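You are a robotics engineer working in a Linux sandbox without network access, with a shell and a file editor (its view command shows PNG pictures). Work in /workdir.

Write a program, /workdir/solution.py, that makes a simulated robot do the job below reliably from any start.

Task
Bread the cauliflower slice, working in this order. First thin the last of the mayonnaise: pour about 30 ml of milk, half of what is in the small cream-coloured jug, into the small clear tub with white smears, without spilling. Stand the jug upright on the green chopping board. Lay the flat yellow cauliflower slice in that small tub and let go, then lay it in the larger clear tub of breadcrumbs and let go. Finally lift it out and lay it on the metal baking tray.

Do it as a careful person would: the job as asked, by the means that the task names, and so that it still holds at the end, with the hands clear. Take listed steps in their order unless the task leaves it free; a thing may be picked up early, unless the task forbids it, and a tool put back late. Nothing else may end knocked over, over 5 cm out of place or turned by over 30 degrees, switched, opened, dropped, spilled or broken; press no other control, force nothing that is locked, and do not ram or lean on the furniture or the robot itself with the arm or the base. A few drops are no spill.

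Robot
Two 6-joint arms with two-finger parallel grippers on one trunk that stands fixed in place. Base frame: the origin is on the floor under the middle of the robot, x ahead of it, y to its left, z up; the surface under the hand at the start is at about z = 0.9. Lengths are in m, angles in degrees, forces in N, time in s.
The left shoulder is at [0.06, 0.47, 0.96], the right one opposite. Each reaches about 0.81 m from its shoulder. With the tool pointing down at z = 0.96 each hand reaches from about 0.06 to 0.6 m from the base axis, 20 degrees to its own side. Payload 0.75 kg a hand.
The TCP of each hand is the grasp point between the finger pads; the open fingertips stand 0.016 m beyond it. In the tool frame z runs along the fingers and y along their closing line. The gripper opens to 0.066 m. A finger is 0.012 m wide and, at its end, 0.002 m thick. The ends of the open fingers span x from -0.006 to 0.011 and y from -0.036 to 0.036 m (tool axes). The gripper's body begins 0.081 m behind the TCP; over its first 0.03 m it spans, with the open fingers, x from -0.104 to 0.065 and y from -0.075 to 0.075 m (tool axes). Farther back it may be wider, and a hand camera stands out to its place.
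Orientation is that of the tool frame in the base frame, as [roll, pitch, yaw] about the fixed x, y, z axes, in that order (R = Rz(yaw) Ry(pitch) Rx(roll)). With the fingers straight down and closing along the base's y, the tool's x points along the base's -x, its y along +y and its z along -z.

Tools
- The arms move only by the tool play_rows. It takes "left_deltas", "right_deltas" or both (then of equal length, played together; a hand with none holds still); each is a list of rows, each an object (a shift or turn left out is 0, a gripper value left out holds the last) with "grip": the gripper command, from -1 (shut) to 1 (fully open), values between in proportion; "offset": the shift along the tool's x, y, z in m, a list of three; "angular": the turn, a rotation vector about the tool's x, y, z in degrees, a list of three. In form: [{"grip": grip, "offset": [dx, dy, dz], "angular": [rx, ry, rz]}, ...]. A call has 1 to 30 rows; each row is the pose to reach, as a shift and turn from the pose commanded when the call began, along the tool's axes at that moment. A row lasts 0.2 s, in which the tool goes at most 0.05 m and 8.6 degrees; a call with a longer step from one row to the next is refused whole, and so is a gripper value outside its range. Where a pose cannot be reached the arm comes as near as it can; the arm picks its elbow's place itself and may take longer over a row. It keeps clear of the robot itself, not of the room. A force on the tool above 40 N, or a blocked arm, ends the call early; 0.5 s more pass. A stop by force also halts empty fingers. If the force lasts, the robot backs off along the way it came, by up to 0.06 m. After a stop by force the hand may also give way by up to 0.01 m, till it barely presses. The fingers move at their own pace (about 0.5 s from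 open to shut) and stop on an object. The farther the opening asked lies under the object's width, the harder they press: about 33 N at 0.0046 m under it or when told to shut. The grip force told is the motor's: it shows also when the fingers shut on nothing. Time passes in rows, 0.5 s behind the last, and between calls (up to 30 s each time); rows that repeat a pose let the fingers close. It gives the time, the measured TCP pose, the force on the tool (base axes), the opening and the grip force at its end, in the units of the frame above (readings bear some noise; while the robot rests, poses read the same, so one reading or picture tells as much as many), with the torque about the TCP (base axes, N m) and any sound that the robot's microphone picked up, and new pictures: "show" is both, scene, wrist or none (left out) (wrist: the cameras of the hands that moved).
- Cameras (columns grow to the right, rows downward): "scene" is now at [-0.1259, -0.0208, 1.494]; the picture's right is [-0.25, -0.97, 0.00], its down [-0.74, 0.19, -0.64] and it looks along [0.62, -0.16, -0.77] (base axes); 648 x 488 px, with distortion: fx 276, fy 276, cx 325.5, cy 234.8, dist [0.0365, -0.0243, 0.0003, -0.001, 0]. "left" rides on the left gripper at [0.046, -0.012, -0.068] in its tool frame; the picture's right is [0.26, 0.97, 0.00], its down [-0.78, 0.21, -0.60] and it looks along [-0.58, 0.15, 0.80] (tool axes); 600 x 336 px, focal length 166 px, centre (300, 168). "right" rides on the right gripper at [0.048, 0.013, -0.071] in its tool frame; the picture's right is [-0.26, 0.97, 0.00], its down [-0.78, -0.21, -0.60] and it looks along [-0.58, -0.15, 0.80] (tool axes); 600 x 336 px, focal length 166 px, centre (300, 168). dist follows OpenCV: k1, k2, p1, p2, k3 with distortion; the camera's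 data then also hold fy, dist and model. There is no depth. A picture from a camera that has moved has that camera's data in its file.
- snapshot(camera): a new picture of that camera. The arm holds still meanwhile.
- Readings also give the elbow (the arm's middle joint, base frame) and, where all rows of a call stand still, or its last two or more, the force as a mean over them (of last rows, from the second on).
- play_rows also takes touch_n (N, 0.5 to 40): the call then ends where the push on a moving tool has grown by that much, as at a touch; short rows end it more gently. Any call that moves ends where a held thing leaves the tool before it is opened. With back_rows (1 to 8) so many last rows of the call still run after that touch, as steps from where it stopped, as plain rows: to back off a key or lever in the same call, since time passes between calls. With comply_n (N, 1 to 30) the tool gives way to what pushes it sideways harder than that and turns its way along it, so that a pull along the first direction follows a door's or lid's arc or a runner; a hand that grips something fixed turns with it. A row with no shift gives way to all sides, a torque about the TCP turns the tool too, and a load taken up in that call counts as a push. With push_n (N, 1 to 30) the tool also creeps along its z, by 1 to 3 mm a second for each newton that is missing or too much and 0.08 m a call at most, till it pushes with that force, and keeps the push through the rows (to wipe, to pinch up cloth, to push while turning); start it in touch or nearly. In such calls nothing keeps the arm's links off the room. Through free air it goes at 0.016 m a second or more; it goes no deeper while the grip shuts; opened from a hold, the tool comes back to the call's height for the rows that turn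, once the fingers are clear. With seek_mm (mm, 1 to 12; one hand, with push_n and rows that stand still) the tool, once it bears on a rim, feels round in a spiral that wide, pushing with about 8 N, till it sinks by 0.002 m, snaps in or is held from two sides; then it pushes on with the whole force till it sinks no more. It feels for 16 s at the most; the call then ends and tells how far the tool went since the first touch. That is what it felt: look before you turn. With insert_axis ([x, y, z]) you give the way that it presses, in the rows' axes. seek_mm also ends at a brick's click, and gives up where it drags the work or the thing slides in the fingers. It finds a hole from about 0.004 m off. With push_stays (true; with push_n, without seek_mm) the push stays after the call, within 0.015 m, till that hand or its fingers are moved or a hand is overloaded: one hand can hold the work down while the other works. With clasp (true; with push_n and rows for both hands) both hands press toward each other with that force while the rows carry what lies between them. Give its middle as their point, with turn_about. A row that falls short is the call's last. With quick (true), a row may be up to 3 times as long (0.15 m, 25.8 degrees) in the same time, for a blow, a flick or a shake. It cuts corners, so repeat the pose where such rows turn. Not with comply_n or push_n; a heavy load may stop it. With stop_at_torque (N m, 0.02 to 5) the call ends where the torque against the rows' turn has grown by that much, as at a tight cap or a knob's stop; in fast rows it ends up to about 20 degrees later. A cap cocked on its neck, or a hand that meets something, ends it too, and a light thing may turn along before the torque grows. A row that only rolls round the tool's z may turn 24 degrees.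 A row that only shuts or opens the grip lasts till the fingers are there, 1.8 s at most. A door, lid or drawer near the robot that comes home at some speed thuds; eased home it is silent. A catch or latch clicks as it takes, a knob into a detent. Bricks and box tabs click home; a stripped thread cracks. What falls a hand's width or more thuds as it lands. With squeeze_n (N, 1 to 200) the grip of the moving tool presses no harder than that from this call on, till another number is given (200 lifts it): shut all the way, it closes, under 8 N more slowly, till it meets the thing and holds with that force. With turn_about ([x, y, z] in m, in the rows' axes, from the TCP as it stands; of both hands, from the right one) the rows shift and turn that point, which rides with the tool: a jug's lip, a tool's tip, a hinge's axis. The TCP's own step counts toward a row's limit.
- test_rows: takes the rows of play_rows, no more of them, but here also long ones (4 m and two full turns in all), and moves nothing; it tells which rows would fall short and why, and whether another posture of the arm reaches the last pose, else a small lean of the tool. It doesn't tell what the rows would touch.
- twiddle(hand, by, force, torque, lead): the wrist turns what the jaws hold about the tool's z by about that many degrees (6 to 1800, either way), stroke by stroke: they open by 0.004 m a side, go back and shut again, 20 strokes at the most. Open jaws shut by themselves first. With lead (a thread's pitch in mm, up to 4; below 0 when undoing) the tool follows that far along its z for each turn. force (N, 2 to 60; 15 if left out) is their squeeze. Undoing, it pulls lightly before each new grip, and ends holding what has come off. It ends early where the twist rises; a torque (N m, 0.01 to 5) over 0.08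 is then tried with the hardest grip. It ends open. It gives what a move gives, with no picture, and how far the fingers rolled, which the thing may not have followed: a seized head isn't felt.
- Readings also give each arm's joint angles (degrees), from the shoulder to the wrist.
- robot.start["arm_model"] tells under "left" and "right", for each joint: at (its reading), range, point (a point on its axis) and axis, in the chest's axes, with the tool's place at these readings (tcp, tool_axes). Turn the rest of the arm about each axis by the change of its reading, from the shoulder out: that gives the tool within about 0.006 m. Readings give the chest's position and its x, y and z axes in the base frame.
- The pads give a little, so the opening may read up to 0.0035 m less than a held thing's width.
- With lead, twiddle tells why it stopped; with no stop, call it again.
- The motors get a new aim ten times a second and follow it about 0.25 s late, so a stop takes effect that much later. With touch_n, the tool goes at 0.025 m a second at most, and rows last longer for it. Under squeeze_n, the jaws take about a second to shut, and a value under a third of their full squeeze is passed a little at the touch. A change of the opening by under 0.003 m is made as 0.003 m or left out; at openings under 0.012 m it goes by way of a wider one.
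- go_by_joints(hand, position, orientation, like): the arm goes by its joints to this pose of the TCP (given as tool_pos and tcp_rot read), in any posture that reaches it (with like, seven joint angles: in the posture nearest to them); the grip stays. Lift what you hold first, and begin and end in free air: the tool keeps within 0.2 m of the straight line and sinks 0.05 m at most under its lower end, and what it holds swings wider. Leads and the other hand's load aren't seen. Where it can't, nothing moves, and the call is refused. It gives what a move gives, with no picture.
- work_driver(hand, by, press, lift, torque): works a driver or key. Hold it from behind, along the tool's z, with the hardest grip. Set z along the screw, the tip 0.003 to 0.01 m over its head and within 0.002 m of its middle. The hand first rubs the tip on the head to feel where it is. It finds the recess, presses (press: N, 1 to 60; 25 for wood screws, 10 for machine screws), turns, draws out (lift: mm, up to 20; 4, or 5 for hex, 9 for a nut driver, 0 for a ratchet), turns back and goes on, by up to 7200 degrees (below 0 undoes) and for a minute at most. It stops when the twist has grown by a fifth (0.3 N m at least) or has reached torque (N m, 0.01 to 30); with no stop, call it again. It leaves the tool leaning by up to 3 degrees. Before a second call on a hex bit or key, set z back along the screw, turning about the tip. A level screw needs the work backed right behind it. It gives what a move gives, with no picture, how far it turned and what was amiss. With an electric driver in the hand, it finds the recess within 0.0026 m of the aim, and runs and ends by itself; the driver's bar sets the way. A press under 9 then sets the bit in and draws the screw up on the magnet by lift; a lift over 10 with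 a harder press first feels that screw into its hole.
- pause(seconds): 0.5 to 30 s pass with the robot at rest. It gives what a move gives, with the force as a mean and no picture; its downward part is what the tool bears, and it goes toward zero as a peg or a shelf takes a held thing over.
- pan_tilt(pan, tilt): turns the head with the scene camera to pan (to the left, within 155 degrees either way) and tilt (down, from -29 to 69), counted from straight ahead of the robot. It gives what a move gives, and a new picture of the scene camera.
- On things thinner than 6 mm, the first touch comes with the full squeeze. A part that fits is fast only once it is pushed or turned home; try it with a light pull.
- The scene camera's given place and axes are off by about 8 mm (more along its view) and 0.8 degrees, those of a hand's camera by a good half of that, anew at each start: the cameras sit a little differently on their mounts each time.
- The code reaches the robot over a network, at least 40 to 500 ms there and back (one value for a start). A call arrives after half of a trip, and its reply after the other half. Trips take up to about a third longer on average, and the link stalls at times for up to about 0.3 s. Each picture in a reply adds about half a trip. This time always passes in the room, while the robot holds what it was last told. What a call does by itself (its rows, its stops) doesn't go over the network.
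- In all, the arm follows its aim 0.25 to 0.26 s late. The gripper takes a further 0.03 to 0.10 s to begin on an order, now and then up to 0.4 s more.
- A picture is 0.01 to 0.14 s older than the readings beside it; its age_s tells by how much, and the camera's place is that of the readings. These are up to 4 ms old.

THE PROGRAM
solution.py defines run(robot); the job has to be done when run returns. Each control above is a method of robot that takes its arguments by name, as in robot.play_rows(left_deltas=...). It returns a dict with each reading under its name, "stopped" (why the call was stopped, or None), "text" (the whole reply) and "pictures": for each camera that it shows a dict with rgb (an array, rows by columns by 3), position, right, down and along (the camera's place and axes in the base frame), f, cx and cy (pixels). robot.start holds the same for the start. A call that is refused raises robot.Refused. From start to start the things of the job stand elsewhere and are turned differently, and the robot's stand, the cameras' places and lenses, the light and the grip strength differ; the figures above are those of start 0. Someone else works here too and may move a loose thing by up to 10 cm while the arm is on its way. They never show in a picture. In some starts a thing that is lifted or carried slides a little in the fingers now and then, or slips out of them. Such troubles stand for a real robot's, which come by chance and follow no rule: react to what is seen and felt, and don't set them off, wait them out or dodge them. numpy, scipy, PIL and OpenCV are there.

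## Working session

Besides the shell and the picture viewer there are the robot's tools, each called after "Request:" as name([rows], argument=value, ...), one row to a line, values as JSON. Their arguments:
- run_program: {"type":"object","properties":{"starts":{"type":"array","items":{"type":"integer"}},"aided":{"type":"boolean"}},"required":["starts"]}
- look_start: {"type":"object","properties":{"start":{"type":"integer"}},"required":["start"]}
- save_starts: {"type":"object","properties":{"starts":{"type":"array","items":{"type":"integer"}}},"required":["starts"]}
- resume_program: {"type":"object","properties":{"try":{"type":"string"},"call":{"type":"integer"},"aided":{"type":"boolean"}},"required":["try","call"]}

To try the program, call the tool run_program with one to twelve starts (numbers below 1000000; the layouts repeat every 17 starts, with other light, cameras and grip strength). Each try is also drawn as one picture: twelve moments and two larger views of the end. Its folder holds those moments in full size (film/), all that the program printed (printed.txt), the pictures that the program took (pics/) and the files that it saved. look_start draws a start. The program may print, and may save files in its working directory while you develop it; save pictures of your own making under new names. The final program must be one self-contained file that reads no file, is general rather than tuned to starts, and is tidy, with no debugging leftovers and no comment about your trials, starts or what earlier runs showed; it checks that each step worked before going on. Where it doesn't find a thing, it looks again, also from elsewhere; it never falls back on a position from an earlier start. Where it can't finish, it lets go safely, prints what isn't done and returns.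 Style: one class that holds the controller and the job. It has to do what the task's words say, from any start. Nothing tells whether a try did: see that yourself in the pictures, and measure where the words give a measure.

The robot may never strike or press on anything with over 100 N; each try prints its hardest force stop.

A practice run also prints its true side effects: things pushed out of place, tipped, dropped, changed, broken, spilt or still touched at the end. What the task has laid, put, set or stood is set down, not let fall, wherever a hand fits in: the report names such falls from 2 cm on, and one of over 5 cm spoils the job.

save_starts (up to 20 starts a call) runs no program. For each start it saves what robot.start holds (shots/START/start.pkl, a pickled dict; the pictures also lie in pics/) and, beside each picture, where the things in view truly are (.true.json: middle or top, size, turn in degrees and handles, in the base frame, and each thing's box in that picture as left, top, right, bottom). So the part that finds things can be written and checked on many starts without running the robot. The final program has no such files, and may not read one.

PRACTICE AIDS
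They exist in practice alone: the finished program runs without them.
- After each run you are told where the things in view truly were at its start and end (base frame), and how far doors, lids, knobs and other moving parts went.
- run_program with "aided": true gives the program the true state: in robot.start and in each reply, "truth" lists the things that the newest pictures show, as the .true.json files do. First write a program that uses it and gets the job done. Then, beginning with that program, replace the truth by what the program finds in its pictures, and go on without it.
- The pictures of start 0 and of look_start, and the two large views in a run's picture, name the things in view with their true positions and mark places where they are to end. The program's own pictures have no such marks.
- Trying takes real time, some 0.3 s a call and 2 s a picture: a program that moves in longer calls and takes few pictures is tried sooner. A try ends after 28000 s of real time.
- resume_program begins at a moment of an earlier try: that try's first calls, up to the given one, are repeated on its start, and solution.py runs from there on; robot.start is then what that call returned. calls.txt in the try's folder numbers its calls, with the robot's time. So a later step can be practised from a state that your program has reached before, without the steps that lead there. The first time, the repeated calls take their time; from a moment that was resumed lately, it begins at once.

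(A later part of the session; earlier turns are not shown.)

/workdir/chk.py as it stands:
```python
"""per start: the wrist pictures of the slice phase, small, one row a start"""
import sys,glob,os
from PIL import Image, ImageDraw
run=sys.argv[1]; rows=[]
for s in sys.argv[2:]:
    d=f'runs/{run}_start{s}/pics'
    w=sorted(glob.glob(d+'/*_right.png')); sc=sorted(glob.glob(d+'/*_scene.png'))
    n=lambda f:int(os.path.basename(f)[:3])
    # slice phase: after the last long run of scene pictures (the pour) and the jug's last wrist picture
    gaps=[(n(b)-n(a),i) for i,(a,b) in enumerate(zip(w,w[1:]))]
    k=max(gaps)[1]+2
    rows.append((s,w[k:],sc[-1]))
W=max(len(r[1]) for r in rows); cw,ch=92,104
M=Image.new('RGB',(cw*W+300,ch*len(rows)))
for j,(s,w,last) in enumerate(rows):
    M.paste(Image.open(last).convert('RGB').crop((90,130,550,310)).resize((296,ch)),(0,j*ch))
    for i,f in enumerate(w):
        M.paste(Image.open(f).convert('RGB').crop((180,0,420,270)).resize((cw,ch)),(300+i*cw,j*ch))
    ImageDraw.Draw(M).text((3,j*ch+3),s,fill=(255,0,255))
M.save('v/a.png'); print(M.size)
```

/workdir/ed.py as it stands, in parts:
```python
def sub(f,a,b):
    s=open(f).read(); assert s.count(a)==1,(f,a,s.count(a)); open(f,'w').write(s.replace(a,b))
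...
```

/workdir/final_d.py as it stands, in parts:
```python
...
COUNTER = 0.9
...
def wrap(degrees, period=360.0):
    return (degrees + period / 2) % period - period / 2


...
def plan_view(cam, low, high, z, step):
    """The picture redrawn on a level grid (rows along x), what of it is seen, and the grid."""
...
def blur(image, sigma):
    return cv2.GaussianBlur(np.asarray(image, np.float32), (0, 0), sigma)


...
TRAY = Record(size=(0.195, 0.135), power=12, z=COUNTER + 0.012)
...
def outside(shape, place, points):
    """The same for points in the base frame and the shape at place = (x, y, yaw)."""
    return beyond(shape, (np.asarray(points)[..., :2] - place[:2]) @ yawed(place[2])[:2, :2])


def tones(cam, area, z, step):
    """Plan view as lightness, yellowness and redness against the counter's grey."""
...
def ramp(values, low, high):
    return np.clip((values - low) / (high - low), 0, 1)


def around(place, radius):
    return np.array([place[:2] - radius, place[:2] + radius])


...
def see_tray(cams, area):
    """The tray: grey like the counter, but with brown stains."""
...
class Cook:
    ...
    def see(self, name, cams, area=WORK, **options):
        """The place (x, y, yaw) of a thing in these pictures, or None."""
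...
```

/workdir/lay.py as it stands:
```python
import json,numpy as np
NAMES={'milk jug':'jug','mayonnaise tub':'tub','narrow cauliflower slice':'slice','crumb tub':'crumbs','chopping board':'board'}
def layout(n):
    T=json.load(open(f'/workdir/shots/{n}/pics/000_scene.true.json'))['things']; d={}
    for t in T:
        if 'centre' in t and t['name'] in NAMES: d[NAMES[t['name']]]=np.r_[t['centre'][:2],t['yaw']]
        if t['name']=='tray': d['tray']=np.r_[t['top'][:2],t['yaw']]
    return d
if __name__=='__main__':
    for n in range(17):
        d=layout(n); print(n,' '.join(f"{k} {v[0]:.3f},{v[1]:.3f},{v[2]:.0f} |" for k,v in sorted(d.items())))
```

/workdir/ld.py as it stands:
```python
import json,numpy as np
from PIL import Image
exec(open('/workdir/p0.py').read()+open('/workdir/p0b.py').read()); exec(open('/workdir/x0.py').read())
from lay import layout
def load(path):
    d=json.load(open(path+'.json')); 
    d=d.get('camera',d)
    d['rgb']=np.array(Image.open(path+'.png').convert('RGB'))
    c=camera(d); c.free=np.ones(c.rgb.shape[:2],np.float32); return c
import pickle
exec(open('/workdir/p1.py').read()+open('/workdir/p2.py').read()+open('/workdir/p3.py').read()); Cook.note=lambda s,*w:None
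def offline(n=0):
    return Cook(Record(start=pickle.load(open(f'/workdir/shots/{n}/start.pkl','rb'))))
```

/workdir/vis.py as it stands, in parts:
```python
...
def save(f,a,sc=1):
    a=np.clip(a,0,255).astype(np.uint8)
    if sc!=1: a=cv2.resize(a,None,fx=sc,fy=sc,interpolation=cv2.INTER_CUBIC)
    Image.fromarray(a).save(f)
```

```bash
cd /workdir; for s in $(seq 180 191); do echo "$s: $(cat runs/075_start$s/printed.txt | head -3) stops: $(grep -ci 'left the tool' runs/075_start$s/calls.txt)"; done; python chk.py 075 $(seq 180 191); head -30 runs/075_start187/calls.txt
```

```text
180:  stops: 0
181:  stops: 0
182:  stops: 0
183:  stops: 0
184:  stops: 0
185:  stops: 0
186:  stops: 0
187:  stops: 0
188:  stops: 0
189:  stops: 0
190:  stops: 0
191:  stops: 0
(2324, 1248)
1 1.6 s go_by_joints
2 4.2 s go_by_joints
3 5.7 s pan_tilt
4 9.3 s go_by_joints
5 9.7 s snapshot
6 14.7 s go_by_joints
7 15.1 s snapshot
8 20.0 s go_by_joints
9 20.4 s snapshot
10 25.1 s play_rows
11 25.6 s snapshot
12 28.4 s go_by_joints
13 28.8 s snapshot
14 32.3 s snapshot
15 37.7 s play_rows
16 39.7 s play_rows
17 40.1 s snapshot
18 42.3 s play_rows
19 42.7 s snapshot
20 44.6 s play_rows
21 45.0 s snapshot
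22 47.9 s play_rows
23 49.0 s play_rows
24 50.2 s play_rows
25 51.3 s play_rows
26 52.6 s play_rows
27 55.6 s play_rows
28 58.4 s play_rows
29 58.8 s snapshot
30 60.2 s play_rows
```

View /workdir/v/a.png

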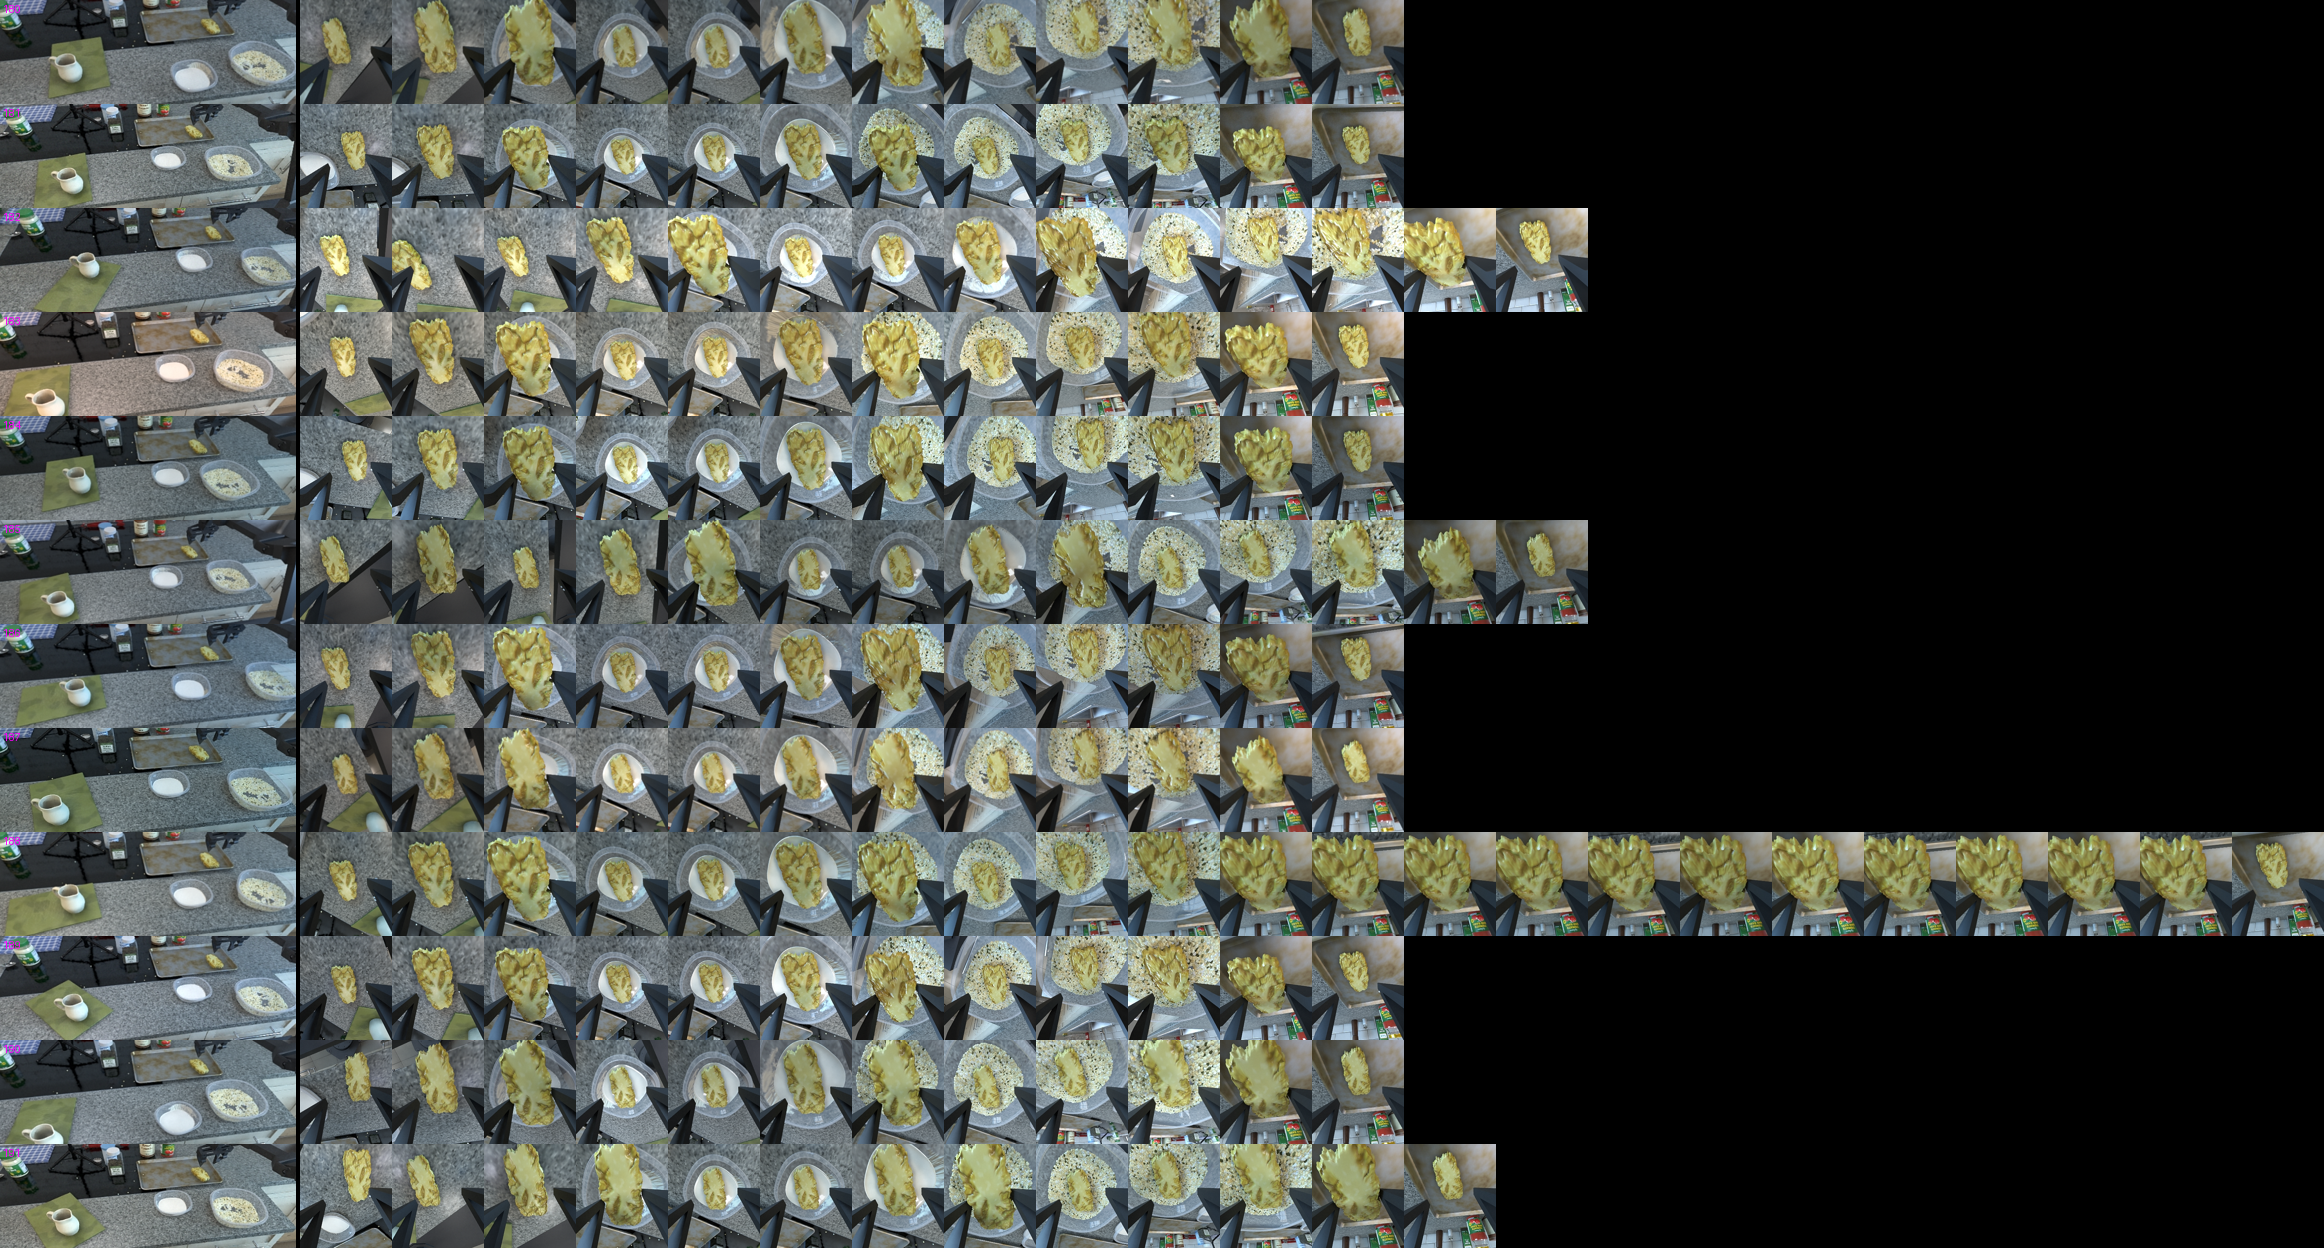

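```bash
cd /workdir; tail -75 runs/075_start188/calls.txt | tr '\n' ';'; ls runs/075_start188/pics | grep png | tail -30; cat rp.py | head -60; cat dev.py
```

```text
158 231.3 s play_rows;159 233.3 s play_rows;160 235.2 s play_rows;161 235.3 s snapshot;162 235.5 s snapshot;163 237.7 s play_rows;164 237.8 s snapshot;165 240.2 s play_rows;166 240.3 s snapshot;167 244.2 s play_rows;168 244.4 s snapshot;169 246.4 s play_rows;170 249.5 s play_rows;171 251.3 s play_rows;172 251.4 s snapshot;173 253.3 s play_rows;174 257.7 s play_rows;175 257.8 s snapshot;176 258.0 s snapshot;177 260.4 s play_rows;178 262.3 s play_rows;179 262.4 s snapshot;180 262.6 s snapshot;181 265.0 s play_rows;182 266.9 s play_rows;183 267.1 s snapshot;184 267.4 s snapshot;185 271.2 s play_rows;186 271.4 s snapshot;187 272.7 s play_rows;188 274.8 s play_rows;189 274.9 s snapshot;190 275.1 s snapshot;191 277.5 s play_rows;192 279.4 s play_rows;193 279.5 s snapshot;194 279.7 s snapshot;195 282.0 s play_rows;196 283.9 s play_rows;197 284.0 s snapshot;198 284.1 s snapshot;199 288.1 s play_rows;200 288.2 s snapshot;201 289.6 s play_rows;202 291.7 s play_rows;203 291.8 s snapshot;204 292.0 s snapshot;205 294.4 s play_rows;206 296.3 s play_rows;207 296.4 s snapshot;208 296.6 s snapshot;209 299.2 s play_rows;210 301.1 s play_rows;211 301.2 s snapshot;212 301.4 s snapshot;213 305.1 s play_rows;214 305.2 s snapshot;215 306.5 s play_rows;216 308.6 s play_rows;217 308.9 s snapshot;218 309.1 s snapshot;219 311.4 s play_rows;220 313.3 s play_rows;221 313.4 s snapshot;222 313.6 s snapshot;223 316.3 s play_rows;224 319.1 s play_rows;225 320.4 s play_rows;226 321.6 s play_rows;227 323.5 s play_rows;228 325.4 s play_rows;229 325.5 s snapshot;230 325.7 s snapshot;231 328.2 s play_rows;232 329.8 s go_by_joints;182_right.png
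184_right.png
189_scene.png
192_scene.png
193_right.png
196_scene.png
197_right.png
200_scene.png
201_right.png
203_scene.png
206_scene.png
207_right.png
210_scene.png
211_right.png
214_scene.png
215_right.png
217_scene.png
220_scene.png
221_right.png
224_scene.png
225_right.png
228_scene.png
229_right.png
231_scene.png
234_scene.png
235_right.png
238_scene.png
239_right.png
246_scene.png
247_right.png
# replay helpers: R=Run('runs/019_start44',1); R.wrist(k,seed), R.scene(k)
from ld import *
import glob
np.set_printoptions(suppress=True,linewidth=200,precision=3)
class Run:
    def __init__(s,run,step):
        s.run=run; s.c=Cook.__new__(Cook); vars(s.c).update(pickle.load(open(f'{run}/state{step}.pkl','rb')))
    def view(s,k,seed,opening=.066):
        c=s.c; cam=load(f'{s.run}/pics/{k:03d}_right'); R=cam.R@c.mount.R.T; p=cam.p-R@c.mount.p
        return Record(cam=cam,q=inverse(c.arm,p,R,seed)[0],opening=opening)
    def wrist(s,k,seed,opening=.066):
        c=s.c; v=s.view(k,seed,opening); w=c.hand_camera(v); w.free,w.grey=c.beside_fingers(v),c.hand_grey; return w
    def scene(s,k):
        x=nudged(load(f'{s.run}/pics/{k:03d}_scene'),s.c.scene_error); x.grey=s.c.map.grey; return x


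# ---- development only
import pickle, time
from PIL import Image
np.set_printoptions(suppress=True,linewidth=200)
LOG=open('log.txt','w')
def _note(self,*w):
    print(round(self.now['clock'],1),*w,file=LOG,flush=True)
    if w[0] in ('MISHAP','PUSH','TRIAL') or w[0]=='ROOM' and w[1]==COUNTER: print(round(self.now['clock'],1),*w)
    if w[0]=='==== STEP':
        pickle.dump({k:v for k,v in vars(self).items() if k!='robot'},open(f'state{w[1]}.pkl','wb')); print('   calls',CALLS[0],file=LOG)
Cook.note=_note
CALLS=[0]
class Spy:
    def __init__(s,r): s.r=r; s.start=r.start; s.Refused=r.Refused; s.last={}
    def __getattr__(s,n):
        def f(**k):
            CALLS[0]+=1; out=getattr(s.r,n)(**k)
            for t in out.get('truth') or []:
                if 'centre' in t and t['name'] in ('milk jug','mayonnaise tub','narrow cauliflower slice','crumb tub','chopping board','baking tray'):
                    v=(t['centre'],t['yaw'],t['tilt'],t['foot_top_z'])
                    o=s.last.get(t['name'])
                    if o is None or np.abs(np.subtract(o[0],v[0])).max()>0.0025 or abs(o[1]-v[1])>2 or o[2]!=v[2]: print('      TRUE',t['name'],*v,file=LOG,flush=True); s.last[t['name']]=v
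            if out.get('sound') or 'sound' in out.get('text',''): print('      SOUND',[l for l in out['text'].split('\n') if 'sound' in l],file=LOG)
            return out
        return f
def restore(robot,path):
    c=Cook.__new__(Cook); vars(c).update(pickle.load(open(path,'rb'))); c.robot=Spy(robot); c.now={**c.now,**robot.start}; return c
def run(robot):
    Cook(Spy(robot)).work()
```

```bash
cd /workdir; cat mont.py; cat ld.py; python - <<'E'
from PIL import Image
d='runs/075_start188/pics/'
fs=['192_scene','193_right','196_scene','197_right','200_scene','201_right']
M=Image.new('RGB',(648*3,488+336))
for i in range(3):
    M.paste(Image.open(d+fs[2*i]+'.png'),(648*i,0)); M.paste(Image.open(d+fs[2*i+1]+'.png'),(648*i,488))
M.save('v/a.png')
E
```

```text
import sys,glob
from PIL import Image, ImageDraw
out=sys.argv[1]; cols=int(sys.argv[2]); sc=float(sys.argv[3]); fs=sys.argv[4:]
ims=[Image.open(f).convert('RGB') for f in fs]
w=int(max(i.width for i in ims)*sc); h=int(max(i.height for i in ims)*sc)
W=Image.new('RGB',(w*cols,h*((len(ims)+cols-1)//cols)))
for k,(i,f) in enumerate(zip(ims,fs)):
    i=i.resize((int(i.width*sc),int(i.height*sc)),Image.BICUBIC); ImageDraw.Draw(i).text((3,3),f.split('/')[-1],fill=(255,0,255))
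    W.paste(i,((k%cols)*w,(k//cols)*h))
W.save(out)
import json,numpy as np
from PIL import Image
exec(open('/workdir/p0.py').read()+open('/workdir/p0b.py').read()); exec(open('/workdir/x0.py').read())
from lay import layout
def load(path):
    d=json.load(open(path+'.json')); 
    d=d.get('camera',d)
    d['rgb']=np.array(Image.open(path+'.png').convert('RGB'))
    c=camera(d); c.free=np.ones(c.rgb.shape[:2],np.float32); return c
import pickle
exec(open('/workdir/p1.py').read()+open('/workdir/p2.py').read()+open('/workdir/p3.py').read()); Cook.note=lambda s,*w:None
def offline(n=0):
    return Cook(Record(start=pickle.load(open(f'/workdir/shots/{n}/start.pkl','rb'))))
```

View /workdir/v/a.png

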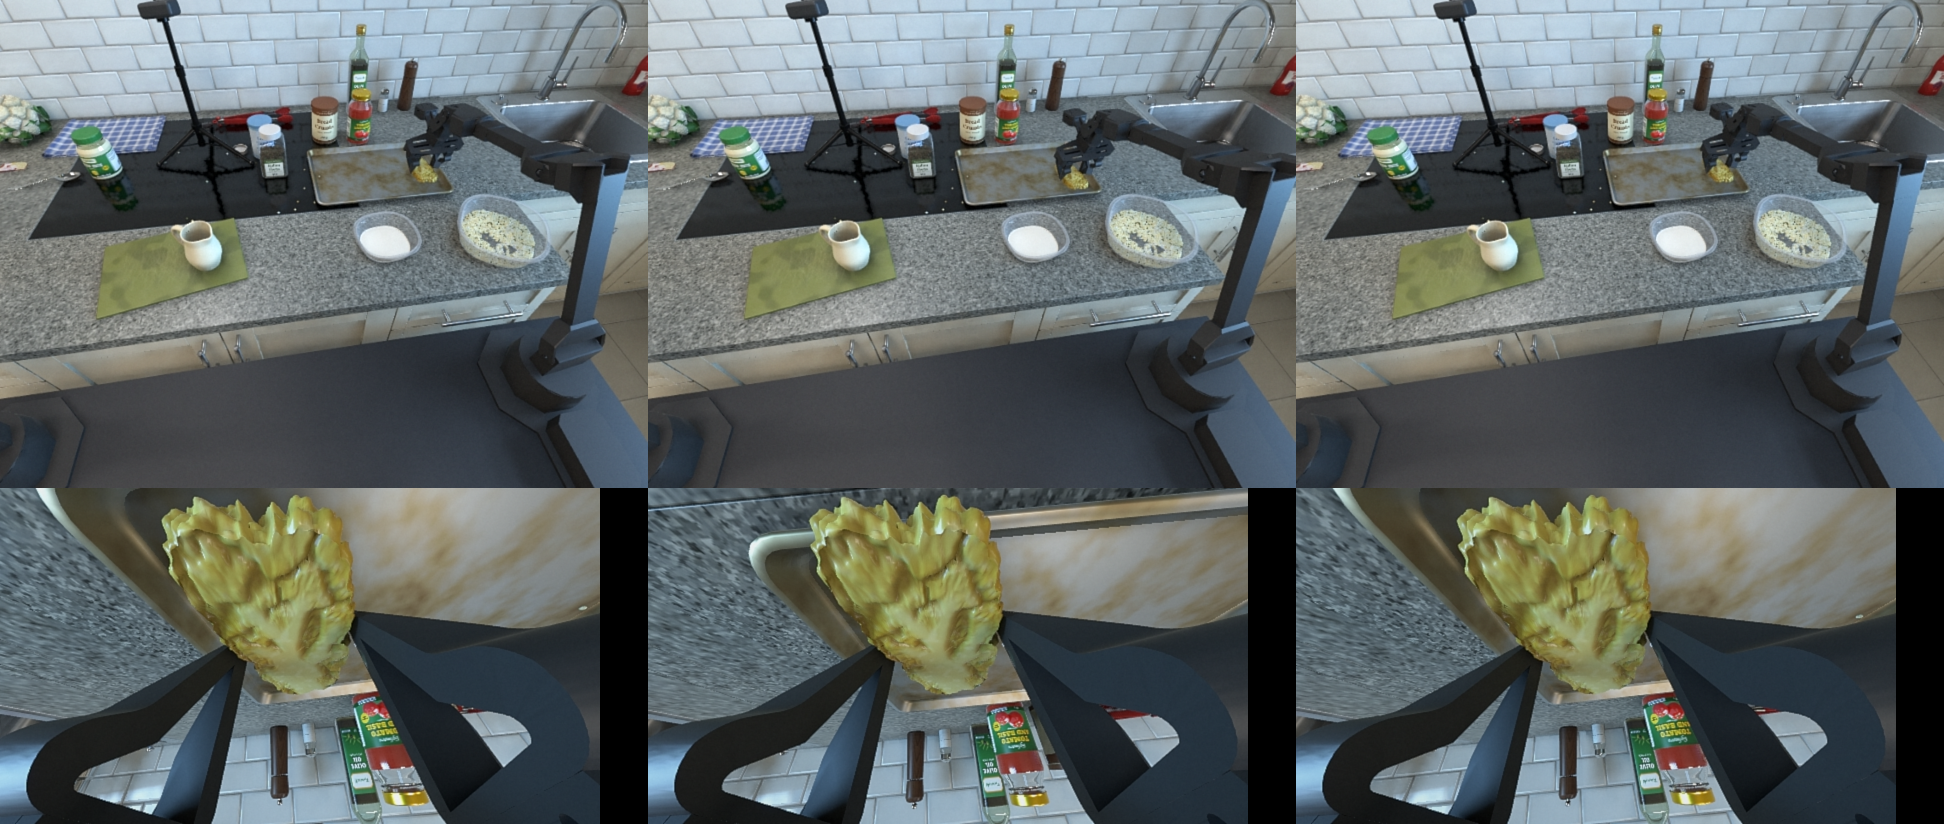

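```bash
cd /workdir; cat > t42.py <<'E'
from ld import *
import glob,sys
np.set_printoptions(suppress=True,linewidth=200,precision=3)
d='runs/075_start188/pics/'
fs=sorted(glob.glob(d+'*_scene.png'))
m=load(fs[1][:-4]); print(fs[:3])
rgb, seen, _ = plan_view(m, (0.22, -0.6), (0.52, 0.5), COUNTER, 0.003)
grey=np.median(blur(rgb, 2)[seen], axis=0)
ims=[]
for f in fs[1:2]+fs[-14:]:
    c=load(f[:-4]); c.grey=grey
    p,s=see_tray([c],around(np.array([.67,-.3]),.36)); print(f[-13:],p,round(s,2))
    plan = tones(c, around(np.array([.67,-.3]),.36), TRAY.z, 0.004)
    plain = (plan.light > 0.5) & (plan.light < 1.15) & plan.seen
    brown = np.where(plain, blur(plan.yellow + plan.red, 0.8), 1)
    stains = ramp(brown - minimum_filter(blur(brown, 1.2), 15), 0.07, 0.11) * (brown < 0.45)
    stained = grey_closing(grey_opening(stains, 3), 13)
    rgb=plan_view(c,*around(np.array([.67,-.3]),.36),TRAY.z,.004)[0]
    e=np.abs(outside(TRAY,p,plan.grid))<.002
    a=rgb.copy(); a[e]=[255,0,255]; b=np.dstack([stained*255]*3); b[e]=[255,0,255]
    ims.append(np.vstack([a,b]))
Image.fromarray(np.hstack(ims[:6]).astype(np.uint8)).resize((180*6*2,720)).save('v/a.png')
E
python t42.py
```

```text
['runs/075_start188/pics/000_scene.png', 'runs/075_start188/pics/003_scene.png', 'runs/075_start188/pics/013_scene.png']
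003_scene.png [ 0.653 -0.294 88.076] 0.77
196_scene.png [ 0.653 -0.295 88.556] 0.66
200_scene.png [ 0.639 -0.294 80.887] 0.68
203_scene.png [ 0.656 -0.296 88.961] 0.78
206_scene.png [ 0.636 -0.293 80.846] 0.68
210_scene.png [ 0.653 -0.296 89.094] 0.67
214_scene.png [ 0.639 -0.294 81.448] 0.69
217_scene.png [ 0.656 -0.296 89.165] 0.77
220_scene.png [ 0.638 -0.295 81.037] 0.7
224_scene.png [ 0.653 -0.296 89.083] 0.66
228_scene.png [ 0.641 -0.295 82.705] 0.7
231_scene.png [ 0.657 -0.297 89.106] 0.77
234_scene.png [ 0.638 -0.294 81.372] 0.69
238_scene.png [ 0.644 -0.295 85.961] 0.65
246_scene.png [ 0.642 -0.297 84.669] 0.69
```

View /workdir/v/a.png

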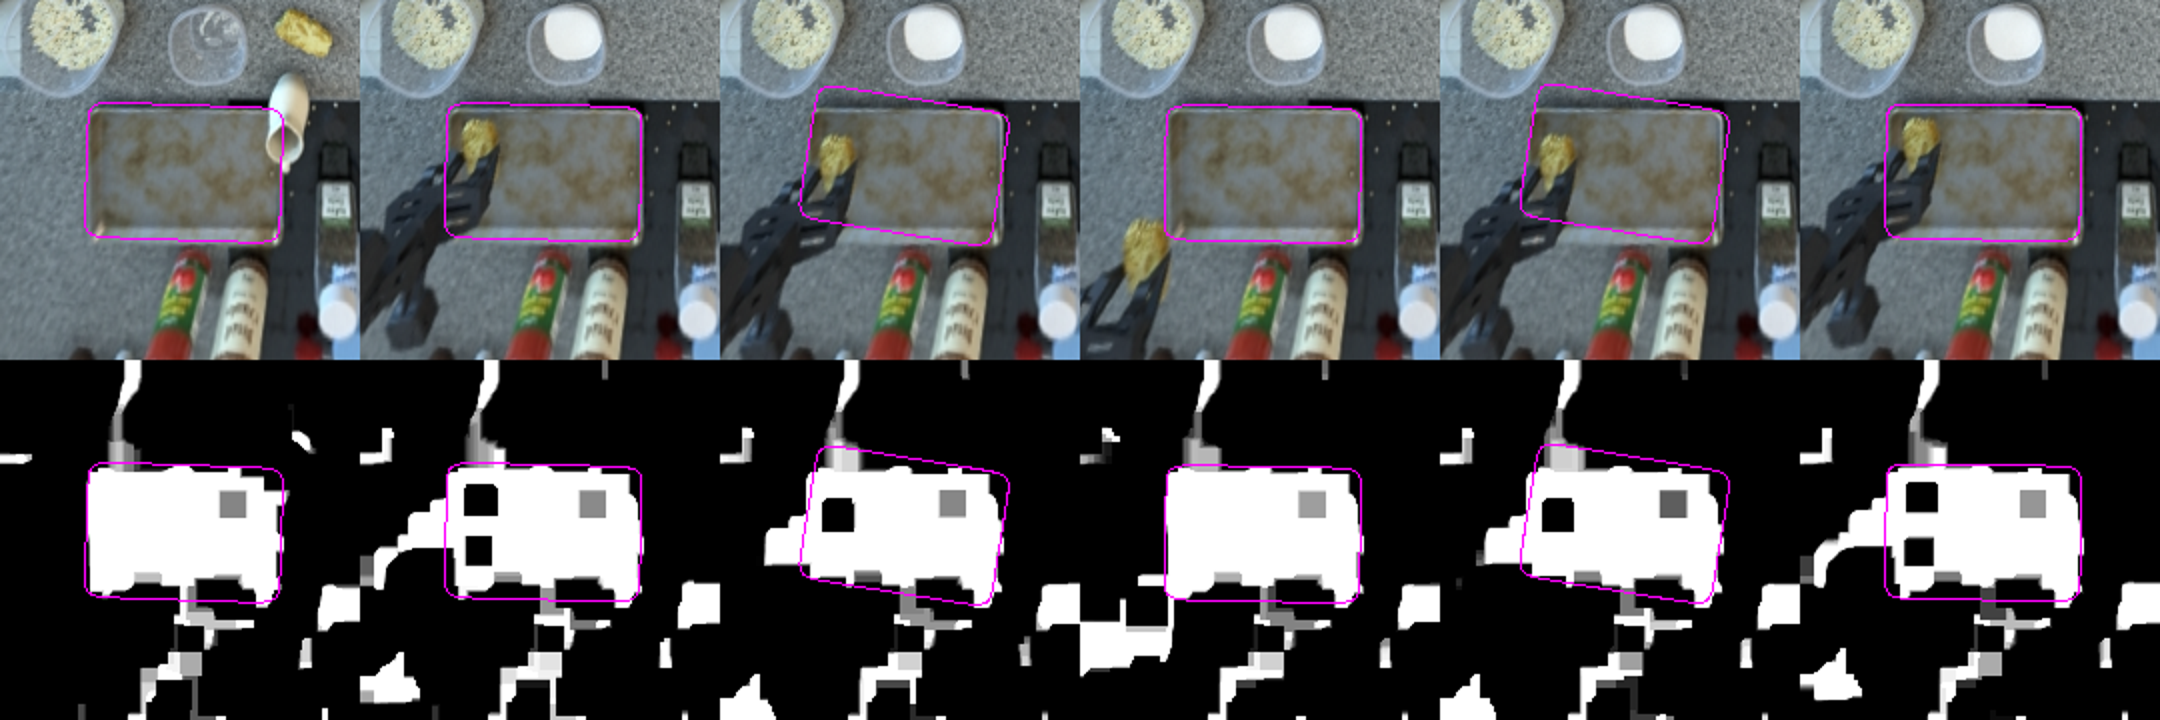

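```bash
cd /workdir; cat > t43.py <<'E'
from ld import *
import glob,sys,os
from multiprocessing import Pool
np.set_printoptions(suppress=True,linewidth=200,precision=3)
def one(d):
    fs=sorted(glob.glob(d+'/pics/*_scene.png'))
    m=load(fs[1][:-4])
    rgb, seen, _ = plan_view(m, (0.22, -0.6), (0.52, 0.5), COUNTER, 0.003)
    grey=np.median(blur(rgb, 2)[seen], axis=0)
    out=[]
    for f in fs[1:2]+fs[-3:]:
        c=load(f[:-4]); c.grey=grey
        p,s=see_tray([c],around(np.array([.68,-.3]),.36)); out.append(np.r_[p,s])
    o=np.array(out)
    return d[5:]+'  '+' | '.join('%3.0f mm %5.1f deg %.2f'%(1000*np.linalg.norm(x[:2]-o[0,:2]),wrap(x[2]-o[0,2],180),x[3]) for x in o[1:])
ds=[d for r in ('061','062','063','064','065','075') for d in sorted(glob.glob(f'runs/{r}_start*'))]
with Pool(4) as P: print('\n'.join(P.map(one,ds)))
E
python t43.py; for s in $(seq 180 191); do echo "$s: $(ls runs/075_start$s/pics | grep right.png | cut -c1-3 | tr '\n' ' ')"; done
```

```text
180: 000 005 008 010 015 020 022 025 031 038 052 120 140 143 151 161 165 167 176 186 190 192 201 209 
181: 000 005 008 010 015 020 022 025 030 038 041 109 130 132 141 150 154 156 165 174 178 180 189 197 
182: 000 005 008 010 015 020 022 024 031 039 041 110 130 133 136 138 147 156 160 162 171 180 184 186 195 203 
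183: 000 005 008 010 015 020 022 024 031 039 042 099 120 123 132 144 148 152 161 170 174 178 187 195 
184: 000 005 008 010 015 020 022 028 034 041 055 122 142 144 153 166 170 172 181 191 195 197 205 213 
185: 000 005 008 010 015 020 022 027 032 040 054 116 136 140 156 158 167 176 180 183 192 201 205 207 215 223 
186: 000 005 008 010 015 020 022 024 030 037 041 098 118 121 129 139 143 145 154 163 167 169 177 185 
187: 000 005 008 011 016 021 023 026 036 044 059 114 139 147 156 169 173 175 184 195 199 201 209 217 
188: 000 005 008 010 015 020 022 024 031 038 052 112 132 134 143 152 156 160 169 178 182 184 193 197 201 207 211 215 221 225 229 235 239 247 
189: 000 005 008 010 015 020 022 025 030 038 052 122 144 148 156 165 169 171 180 189 193 195 203 211 
190: 000 005 008 011 015 020 022 025 030 038 041 104 124 134 143 153 157 159 168 177 181 183 192 200 
191: 000 005 008 011 015 020 022 026 032 040 054 113 133 137 143 152 166 170 172 181 189 193 197 206 214 multiprocessing.pool.RemoteTraceback: 
"""
Traceback (most recent call last):
  File "/workdir/t43.py", line 7, in one
    m=load(fs[1][:-4])
           ~~^^^
IndexError: list index out of range
"""

The above exception was the direct cause of the following exception:

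Traceback (most recent call last):
  File "/workdir/t43.py", line 17, in <module>
    with Pool(4) as P: print('\n'.join(P.map(one,ds)))
                                       ~~~~~^^^^^^^^
IndexError: list index out of range
```

```bash
cd /workdir; sed -i "s/^ds=.*/ds=[d for d in sorted(glob.glob('runs\/0[5-7]*_start*')) if int(d.split('start')[1])>=125 and len(glob.glob(d+'\/pics\/*_scene.png'))>35]/" t43.py; python t43.py
```

```text
056_start125    2 mm  -0.2 deg 0.81 |   1 mm  -0.5 deg 0.70 |   3 mm  -1.3 deg 0.72
056_start126    2 mm   0.3 deg 0.77 |   5 mm  -2.0 deg 0.70 |   2 mm   0.6 deg 0.70
056_start127    2 mm  -0.2 deg 0.79 |   7 mm  -3.3 deg 0.69 |   1 mm  -1.5 deg 0.72
056_start128    2 mm   0.6 deg 0.79 |   1 mm  -0.4 deg 0.73 |   1 mm   0.6 deg 0.70
056_start129    0 mm   0.1 deg 0.82 |   3 mm   1.3 deg 0.69 |   3 mm  -0.7 deg 0.68
056_start130    2 mm   0.7 deg 0.74 |   2 mm  -0.3 deg 0.75 |   4 mm  -0.9 deg 0.73
056_start131    1 mm  -0.0 deg 0.81 |   0 mm  -0.9 deg 0.71 |   2 mm  -1.1 deg 0.71
056_start132    1 mm   0.0 deg 0.79 |   6 mm  -2.2 deg 0.71 |   6 mm  -1.6 deg 0.71
056_start133    1 mm   0.1 deg 0.80 |   5 mm  -3.7 deg 0.72 |   6 mm  -2.9 deg 0.72
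056_start134    2 mm   0.8 deg 0.80 |   2 mm  -1.5 deg 0.74 |   2 mm  -1.3 deg 0.71
056_start135    1 mm   0.8 deg 0.84 |  14 mm   3.3 deg 0.74 |   2 mm   0.5 deg 0.71
056_start136    2 mm   0.4 deg 0.80 |   5 mm  -1.3 deg 0.70 |   7 mm  -1.9 deg 0.72
058_start137    0 mm   0.6 deg 0.78 |   2 mm  -1.0 deg 0.71 |   1 mm   0.0 deg 0.73
058_start138    1 mm  -0.2 deg 0.80 |   3 mm  -2.6 deg 0.75 |   1 mm  -0.4 deg 0.72
058_start139    1 mm  -0.8 deg 0.75 |   4 mm  -2.6 deg 0.67 |   8 mm  -2.1 deg 0.66
058_start140    2 mm   0.2 deg 0.80 |   4 mm  -1.1 deg 0.71 |   3 mm  -0.2 deg 0.72
058_start141    1 mm   0.1 deg 0.80 |   4 mm  -3.2 deg 0.72 |   1 mm  -0.0 deg 0.73
058_start142    3 mm  -1.2 deg 0.81 |   1 mm   0.0 deg 0.69 |   3 mm  -1.2 deg 0.74
058_start143    3 mm  -1.8 deg 0.81 |  14 mm   4.0 deg 0.71 |   1 mm  -1.7 deg 0.73
058_start144    2 mm  -0.3 deg 0.75 |   6 mm  -1.6 deg 0.70 |   3 mm  -0.7 deg 0.70
058_start145    1 mm   0.2 deg 0.78 |   2 mm  -0.5 deg 0.73 |   1 mm   1.1 deg 0.70
058_start146    0 mm  -0.0 deg 0.83 |   4 mm   0.1 deg 0.73 |   2 mm  -0.9 deg 0.73
058_start148    1 mm  -0.4 deg 0.76 |   5 mm  -2.3 deg 0.70 |   3 mm  -1.1 deg 0.70
061_start149    2 mm   1.2 deg 0.75 |   4 mm  -1.4 deg 0.68 |   3 mm  -0.1 deg 0.69
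061_start150    1 mm  -0.9 deg 0.81 |   2 mm  -1.5 deg 0.70 |   3 mm  -2.7 deg 0.71
061_start151    3 mm  -0.2 deg 0.78 |   5 mm  -2.6 deg 0.67 |   6 mm  -2.7 deg 0.69
061_start152    1 mm  -0.7 deg 0.82 |   4 mm  -3.6 deg 0.71 |   1 mm  -0.7 deg 0.71
061_start153    3 mm   0.2 deg 0.77 |   6 mm  -1.6 deg 0.67 |   3 mm  -0.4 deg 0.69
061_start154    6 mm  -2.3 deg 0.72 |   4 mm  -2.1 deg 0.70 |   6 mm  -1.6 deg 0.73
061_start155    1 mm   1.0 deg 0.81 |  12 mm   2.3 deg 0.75 |   3 mm   0.8 deg 0.73
061_start156    1 mm   0.0 deg 0.81 |   3 mm  -0.8 deg 0.74 |   2 mm  -1.8 deg 0.73
061_start157    1 mm  -0.7 deg 0.82 |   3 mm  -1.6 deg 0.70 |   4 mm  -2.4 deg 0.71
061_start158    3 mm  -0.7 deg 0.83 |   6 mm  -2.4 deg 0.74 |   1 mm  -1.7 deg 0.74
061_start159    1 mm   0.4 deg 0.77 |   1 mm  -1.3 deg 0.68 |   4 mm  -1.6 deg 0.71
061_start160    0 mm   0.4 deg 0.78 |   4 mm  -1.3 deg 0.73 |   2 mm  -0.2 deg 0.72
062_start139    4 mm  -1.7 deg 0.58 |   3 mm  -1.3 deg 0.57 |   6 mm  -0.8 deg 0.50
062_start143   12 mm  -0.4 deg 0.53 |  25 mm  -5.7 deg 0.55 |  25 mm  -6.0 deg 0.55
062_start148   20 mm  -7.6 deg 0.49 |  14 mm  -6.1 deg 0.46 |  18 mm  -6.5 deg 0.47
062_start150   10 mm   1.8 deg 0.39 |  15 mm   2.4 deg 0.38 |  13 mm  -0.2 deg 0.28
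064_start157   47 mm  -2.6 deg 0.46 |  52 mm  10.7 deg 0.47 |  53 mm  10.8 deg 0.47
064_start161   18 mm  -0.7 deg 0.62 |   5 mm   1.2 deg 0.59 |   5 mm   1.3 deg 0.61
064_start164    7 mm  -1.8 deg 0.56 |   5 mm  -2.2 deg 0.53 |  62 mm  85.6 deg 0.35
064_start167   39 mm  13.4 deg 0.44 |  42 mm  12.1 deg 0.46 |  14 mm   2.6 deg 0.47
065_start168    2 mm  -1.1 deg 0.82 |   2 mm  -1.8 deg 0.73 |   2 mm  -2.3 deg 0.72
065_start169    0 mm  -0.4 deg 0.80 |  10 mm   4.5 deg 0.71 |   2 mm  -0.5 deg 0.71
065_start170    1 mm  -0.1 deg 0.80 |   5 mm  -2.6 deg 0.74 |   4 mm  -1.8 deg 0.70
065_start171    4 mm  -0.5 deg 0.79 |   5 mm  -1.0 deg 0.70 |   4 mm   0.4 deg 0.69
065_start172    1 mm  -0.3 deg 0.75 |   5 mm  -2.4 deg 0.67 |   2 mm  -0.8 deg 0.70
065_start173    1 mm   0.4 deg 0.80 |   2 mm  -2.0 deg 0.73 |   2 mm  -2.1 deg 0.71
065_start174    2 mm   0.1 deg 0.78 |   5 mm  -1.3 deg 0.74 |   6 mm  -2.0 deg 0.71
065_start176    1 mm  -0.3 deg 0.80 |   2 mm  -1.3 deg 0.69 |   1 mm  -0.9 deg 0.74
065_start177    9 mm   0.2 deg 0.75 |   3 mm  -1.2 deg 0.73 |   5 mm  -1.7 deg 0.74
065_start178    1 mm   0.3 deg 0.77 |   1 mm  -0.2 deg 0.68 |   2 mm  -0.6 deg 0.69
065_start179    1 mm   0.6 deg 0.80 |   5 mm  -2.5 deg 0.75 |   1 mm   1.3 deg 0.73
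070_start130    2 mm   0.1 deg 0.69 |   4 mm  -0.5 deg 0.72 |   5 mm  -1.0 deg 0.73
070_start161    0 mm  -0.0 deg 0.79 |   3 mm  -1.7 deg 0.71 |   3 mm  -1.6 deg 0.68
070_start173   39 mm  -6.6 deg 0.72 |  46 mm  -9.2 deg 0.66 |  47 mm -10.1 deg 0.68
070_start176    1 mm  -0.2 deg 0.81 |   3 mm  -1.9 deg 0.67 |   1 mm  -0.3 deg 0.74
070_start177    2 mm  -0.7 deg 0.82 |   7 mm  -1.4 deg 0.74 |   5 mm  -0.6 deg 0.74
075_start180    0 mm   1.4 deg 0.79 |   3 mm  -0.5 deg 0.73 |   3 mm  -0.5 deg 0.69
075_start181    0 mm   0.2 deg 0.80 |   4 mm  -0.8 deg 0.68 |   4 mm  -1.4 deg 0.73
075_start182    1 mm   0.2 deg 0.81 |   1 mm  -0.0 deg 0.69 |   2 mm   0.0 deg 0.75
075_start183    1 mm   0.7 deg 0.80 |   1 mm  -0.4 deg 0.65 |   3 mm  -1.1 deg 0.70
075_start184    0 mm   0.5 deg 0.77 |   5 mm  -1.1 deg 0.65 |   5 mm  -1.6 deg 0.69
075_start185    1 mm  -0.2 deg 0.80 |   3 mm  -1.3 deg 0.71 |   3 mm  -1.9 deg 0.71
075_start186    4 mm  -1.1 deg 0.79 |   6 mm  -2.8 deg 0.71 |  17 mm  -7.7 deg 0.71
075_start187    1 mm   0.9 deg 0.80 |   4 mm  -0.7 deg 0.72 |   5 mm  -1.0 deg 0.70
075_start188   18 mm  -6.5 deg 0.69 |  11 mm  -2.3 deg 0.64 |  11 mm  -2.9 deg 0.70
075_start189    1 mm   0.5 deg 0.82 |   2 mm   0.5 deg 0.71 |   3 mm  -0.4 deg 0.73
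075_start190    3 mm   1.2 deg 0.81 |   3 mm  -1.5 deg 0.69 |   5 mm  -2.0 deg 0.72
075_start191    1 mm   0.2 deg 0.78 |   4 mm  -0.8 deg 0.72 |   5 mm  -2.5 deg 0.70
```

```bash
cd /workdir; cat ed.py; grep -n "def lay_slice" -A18 p3.py; grep -n "def put_slice" -A18 p3.py
```

```text
def sub(f,a,b):
    s=open(f).read(); assert s.count(a)==1,(f,a,s.count(a)); open(f,'w').write(s.replace(a,b))
def between(f,a,b,new):
    s=open(f).read(); assert s.count(a)==1 and s.count(b)>=1,(f,a,b); i=s.index(a); j=s.index(b,i); open(f,'w').write(s[:i]+new+s[j:])
178:    def lay_slice(self, name):
179-        """Carry the slice over its goal, look again, lower it till it lies and let go."""
180-        if self.see(name, [self.scene()]) is None and name not in self.places:
181-            self.find(name)
182-        for _ in range(3):
183-            goal = self.slice_goal(name)
184-            p, R = self.laying(goal, COUNTER + 0.004)
185-            self.carry(p + 0.04 * UP + 0.02 * self.inward(p), R, OBSTACLES[name].z)
186-            cams = [self.scene(), self.look()]
187-            self.measure_held_slice(cams[1])
188-            if self.see(name, cams, around(self.places[name], 0.36 if name == "tray" else 0.24)) is None:
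189-                self.find(name)
190-            elif np.linalg.norm(self.slice_goal(name)[:2] - goal[:2]) < 0.02:
191-                break
192-        else:
193-            raise RuntimeError(f"the {name} doesn't stay in its place")
194-        self.set_slice_down(self.slice_goal(name), COUNTER + 0.004)
195-
196-    def carry(self, p, R, rim):
232:    def put_slice(self, name):
233-        """Lay the slice in a tub or on the tray, and see that it lies there; in doubt, look again."""
234-        if self.holds != "slice":
235-            self.take_slice((20, 25) if name == "tray" else (0, 5, 10, 15, 20, 25, 30))
236-        self.lay_slice(name)
237-        laid = self.slice_goal(name)
238-        cams = [self.scene(), self.look()]
239-        place = self.see("slice", cams[::-1], around(laid, 0.12), z=COUNTER + 0.018)
240-        self.see(name, cams, around(self.places[name], 0.36 if name == "tray" else 0.24))
241-        if place is None or outside(OBSTACLES[name], self.places[name], place) > -0.05:
242-            self.rise()
243-            self.swing(PARKED)
244-            if outside(OBSTACLES[name], self.find(name), self.find("slice")) > -0.05:
245-                raise RuntimeError(f"the slice doesn't lie where it should at the {name}")
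246-
247-    # ------------------------------------------------------------ the job
248-
249-    def recover(self):
250-        """After a mishap: free an empty hand from what it is near, and lift it."""
```

```bash
cd /workdir; python - <<'E'
from ed import *
sub('p3.py','''    def lay_slice(self, name):
''','''    def see_under_hand(self, name, cams):
        """Look for a tub or the tray again. The tray's corner is hidden: only a clear shift is believed."""
        before = self.places[name]
        place = self.see(name, cams, around(before, 0.36 if name == "tray" else 0.24))
        if name == "tray" and place is not None and np.linalg.norm(place[:2] - before[:2]) < 0.025:
            self.places[name] = place = before
        return place

    def lay_slice(self, name):
''')
sub('p3.py','''            if self.see(name, cams, around(self.places[name], 0.36 if name == "tray" else 0.24)) is None:
''','''            if self.see_under_hand(name, cams) is None:
''')
sub('p3.py','''        self.see(name, cams, around(self.places[name], 0.36 if name == "tray" else 0.24))
        if place is None''','''        self.see_under_hand(name, cams)
        if place is None''')
E
python fin.py; cp solution.py final_e.py; for n in p0 p0b p1 p2 p3; do cp $n.py ${n}_e.py; done; diff final_d.py final_e.py; python mont.py v/a.png 5 0.7 runs/075_start182/pics/{130,133,136,138,147}_right.png runs/075_start185/pics/{136,140,156,158,167}_right.png runs/075_start191/pics/{133,137,143,152,166}_right.png
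```

```text
1512 lines
1378a1379,1386
>     def see_under_hand(self, name, cams):
>         """Look for a tub or the tray again. The tray's corner is hidden: only a clear shift is believed."""
>         before = self.places[name]
>         place = self.see(name, cams, around(before, 0.36 if name == "tray" else 0.24))
>         if name == "tray" and place is not None and np.linalg.norm(place[:2] - before[:2]) < 0.025:
>             self.places[name] = place = before
>         return place
> 
1389c1397
<             if self.see(name, cams, around(self.places[name], 0.36 if name == "tray" else 0.24)) is None:
---
>             if self.see_under_hand(name, cams) is None:
1437c1445
<         self.see(name, cams, around(self.places[name], 0.36 if name == "tray" else 0.24))
---
>         self.see_under_hand(name, cams)
```

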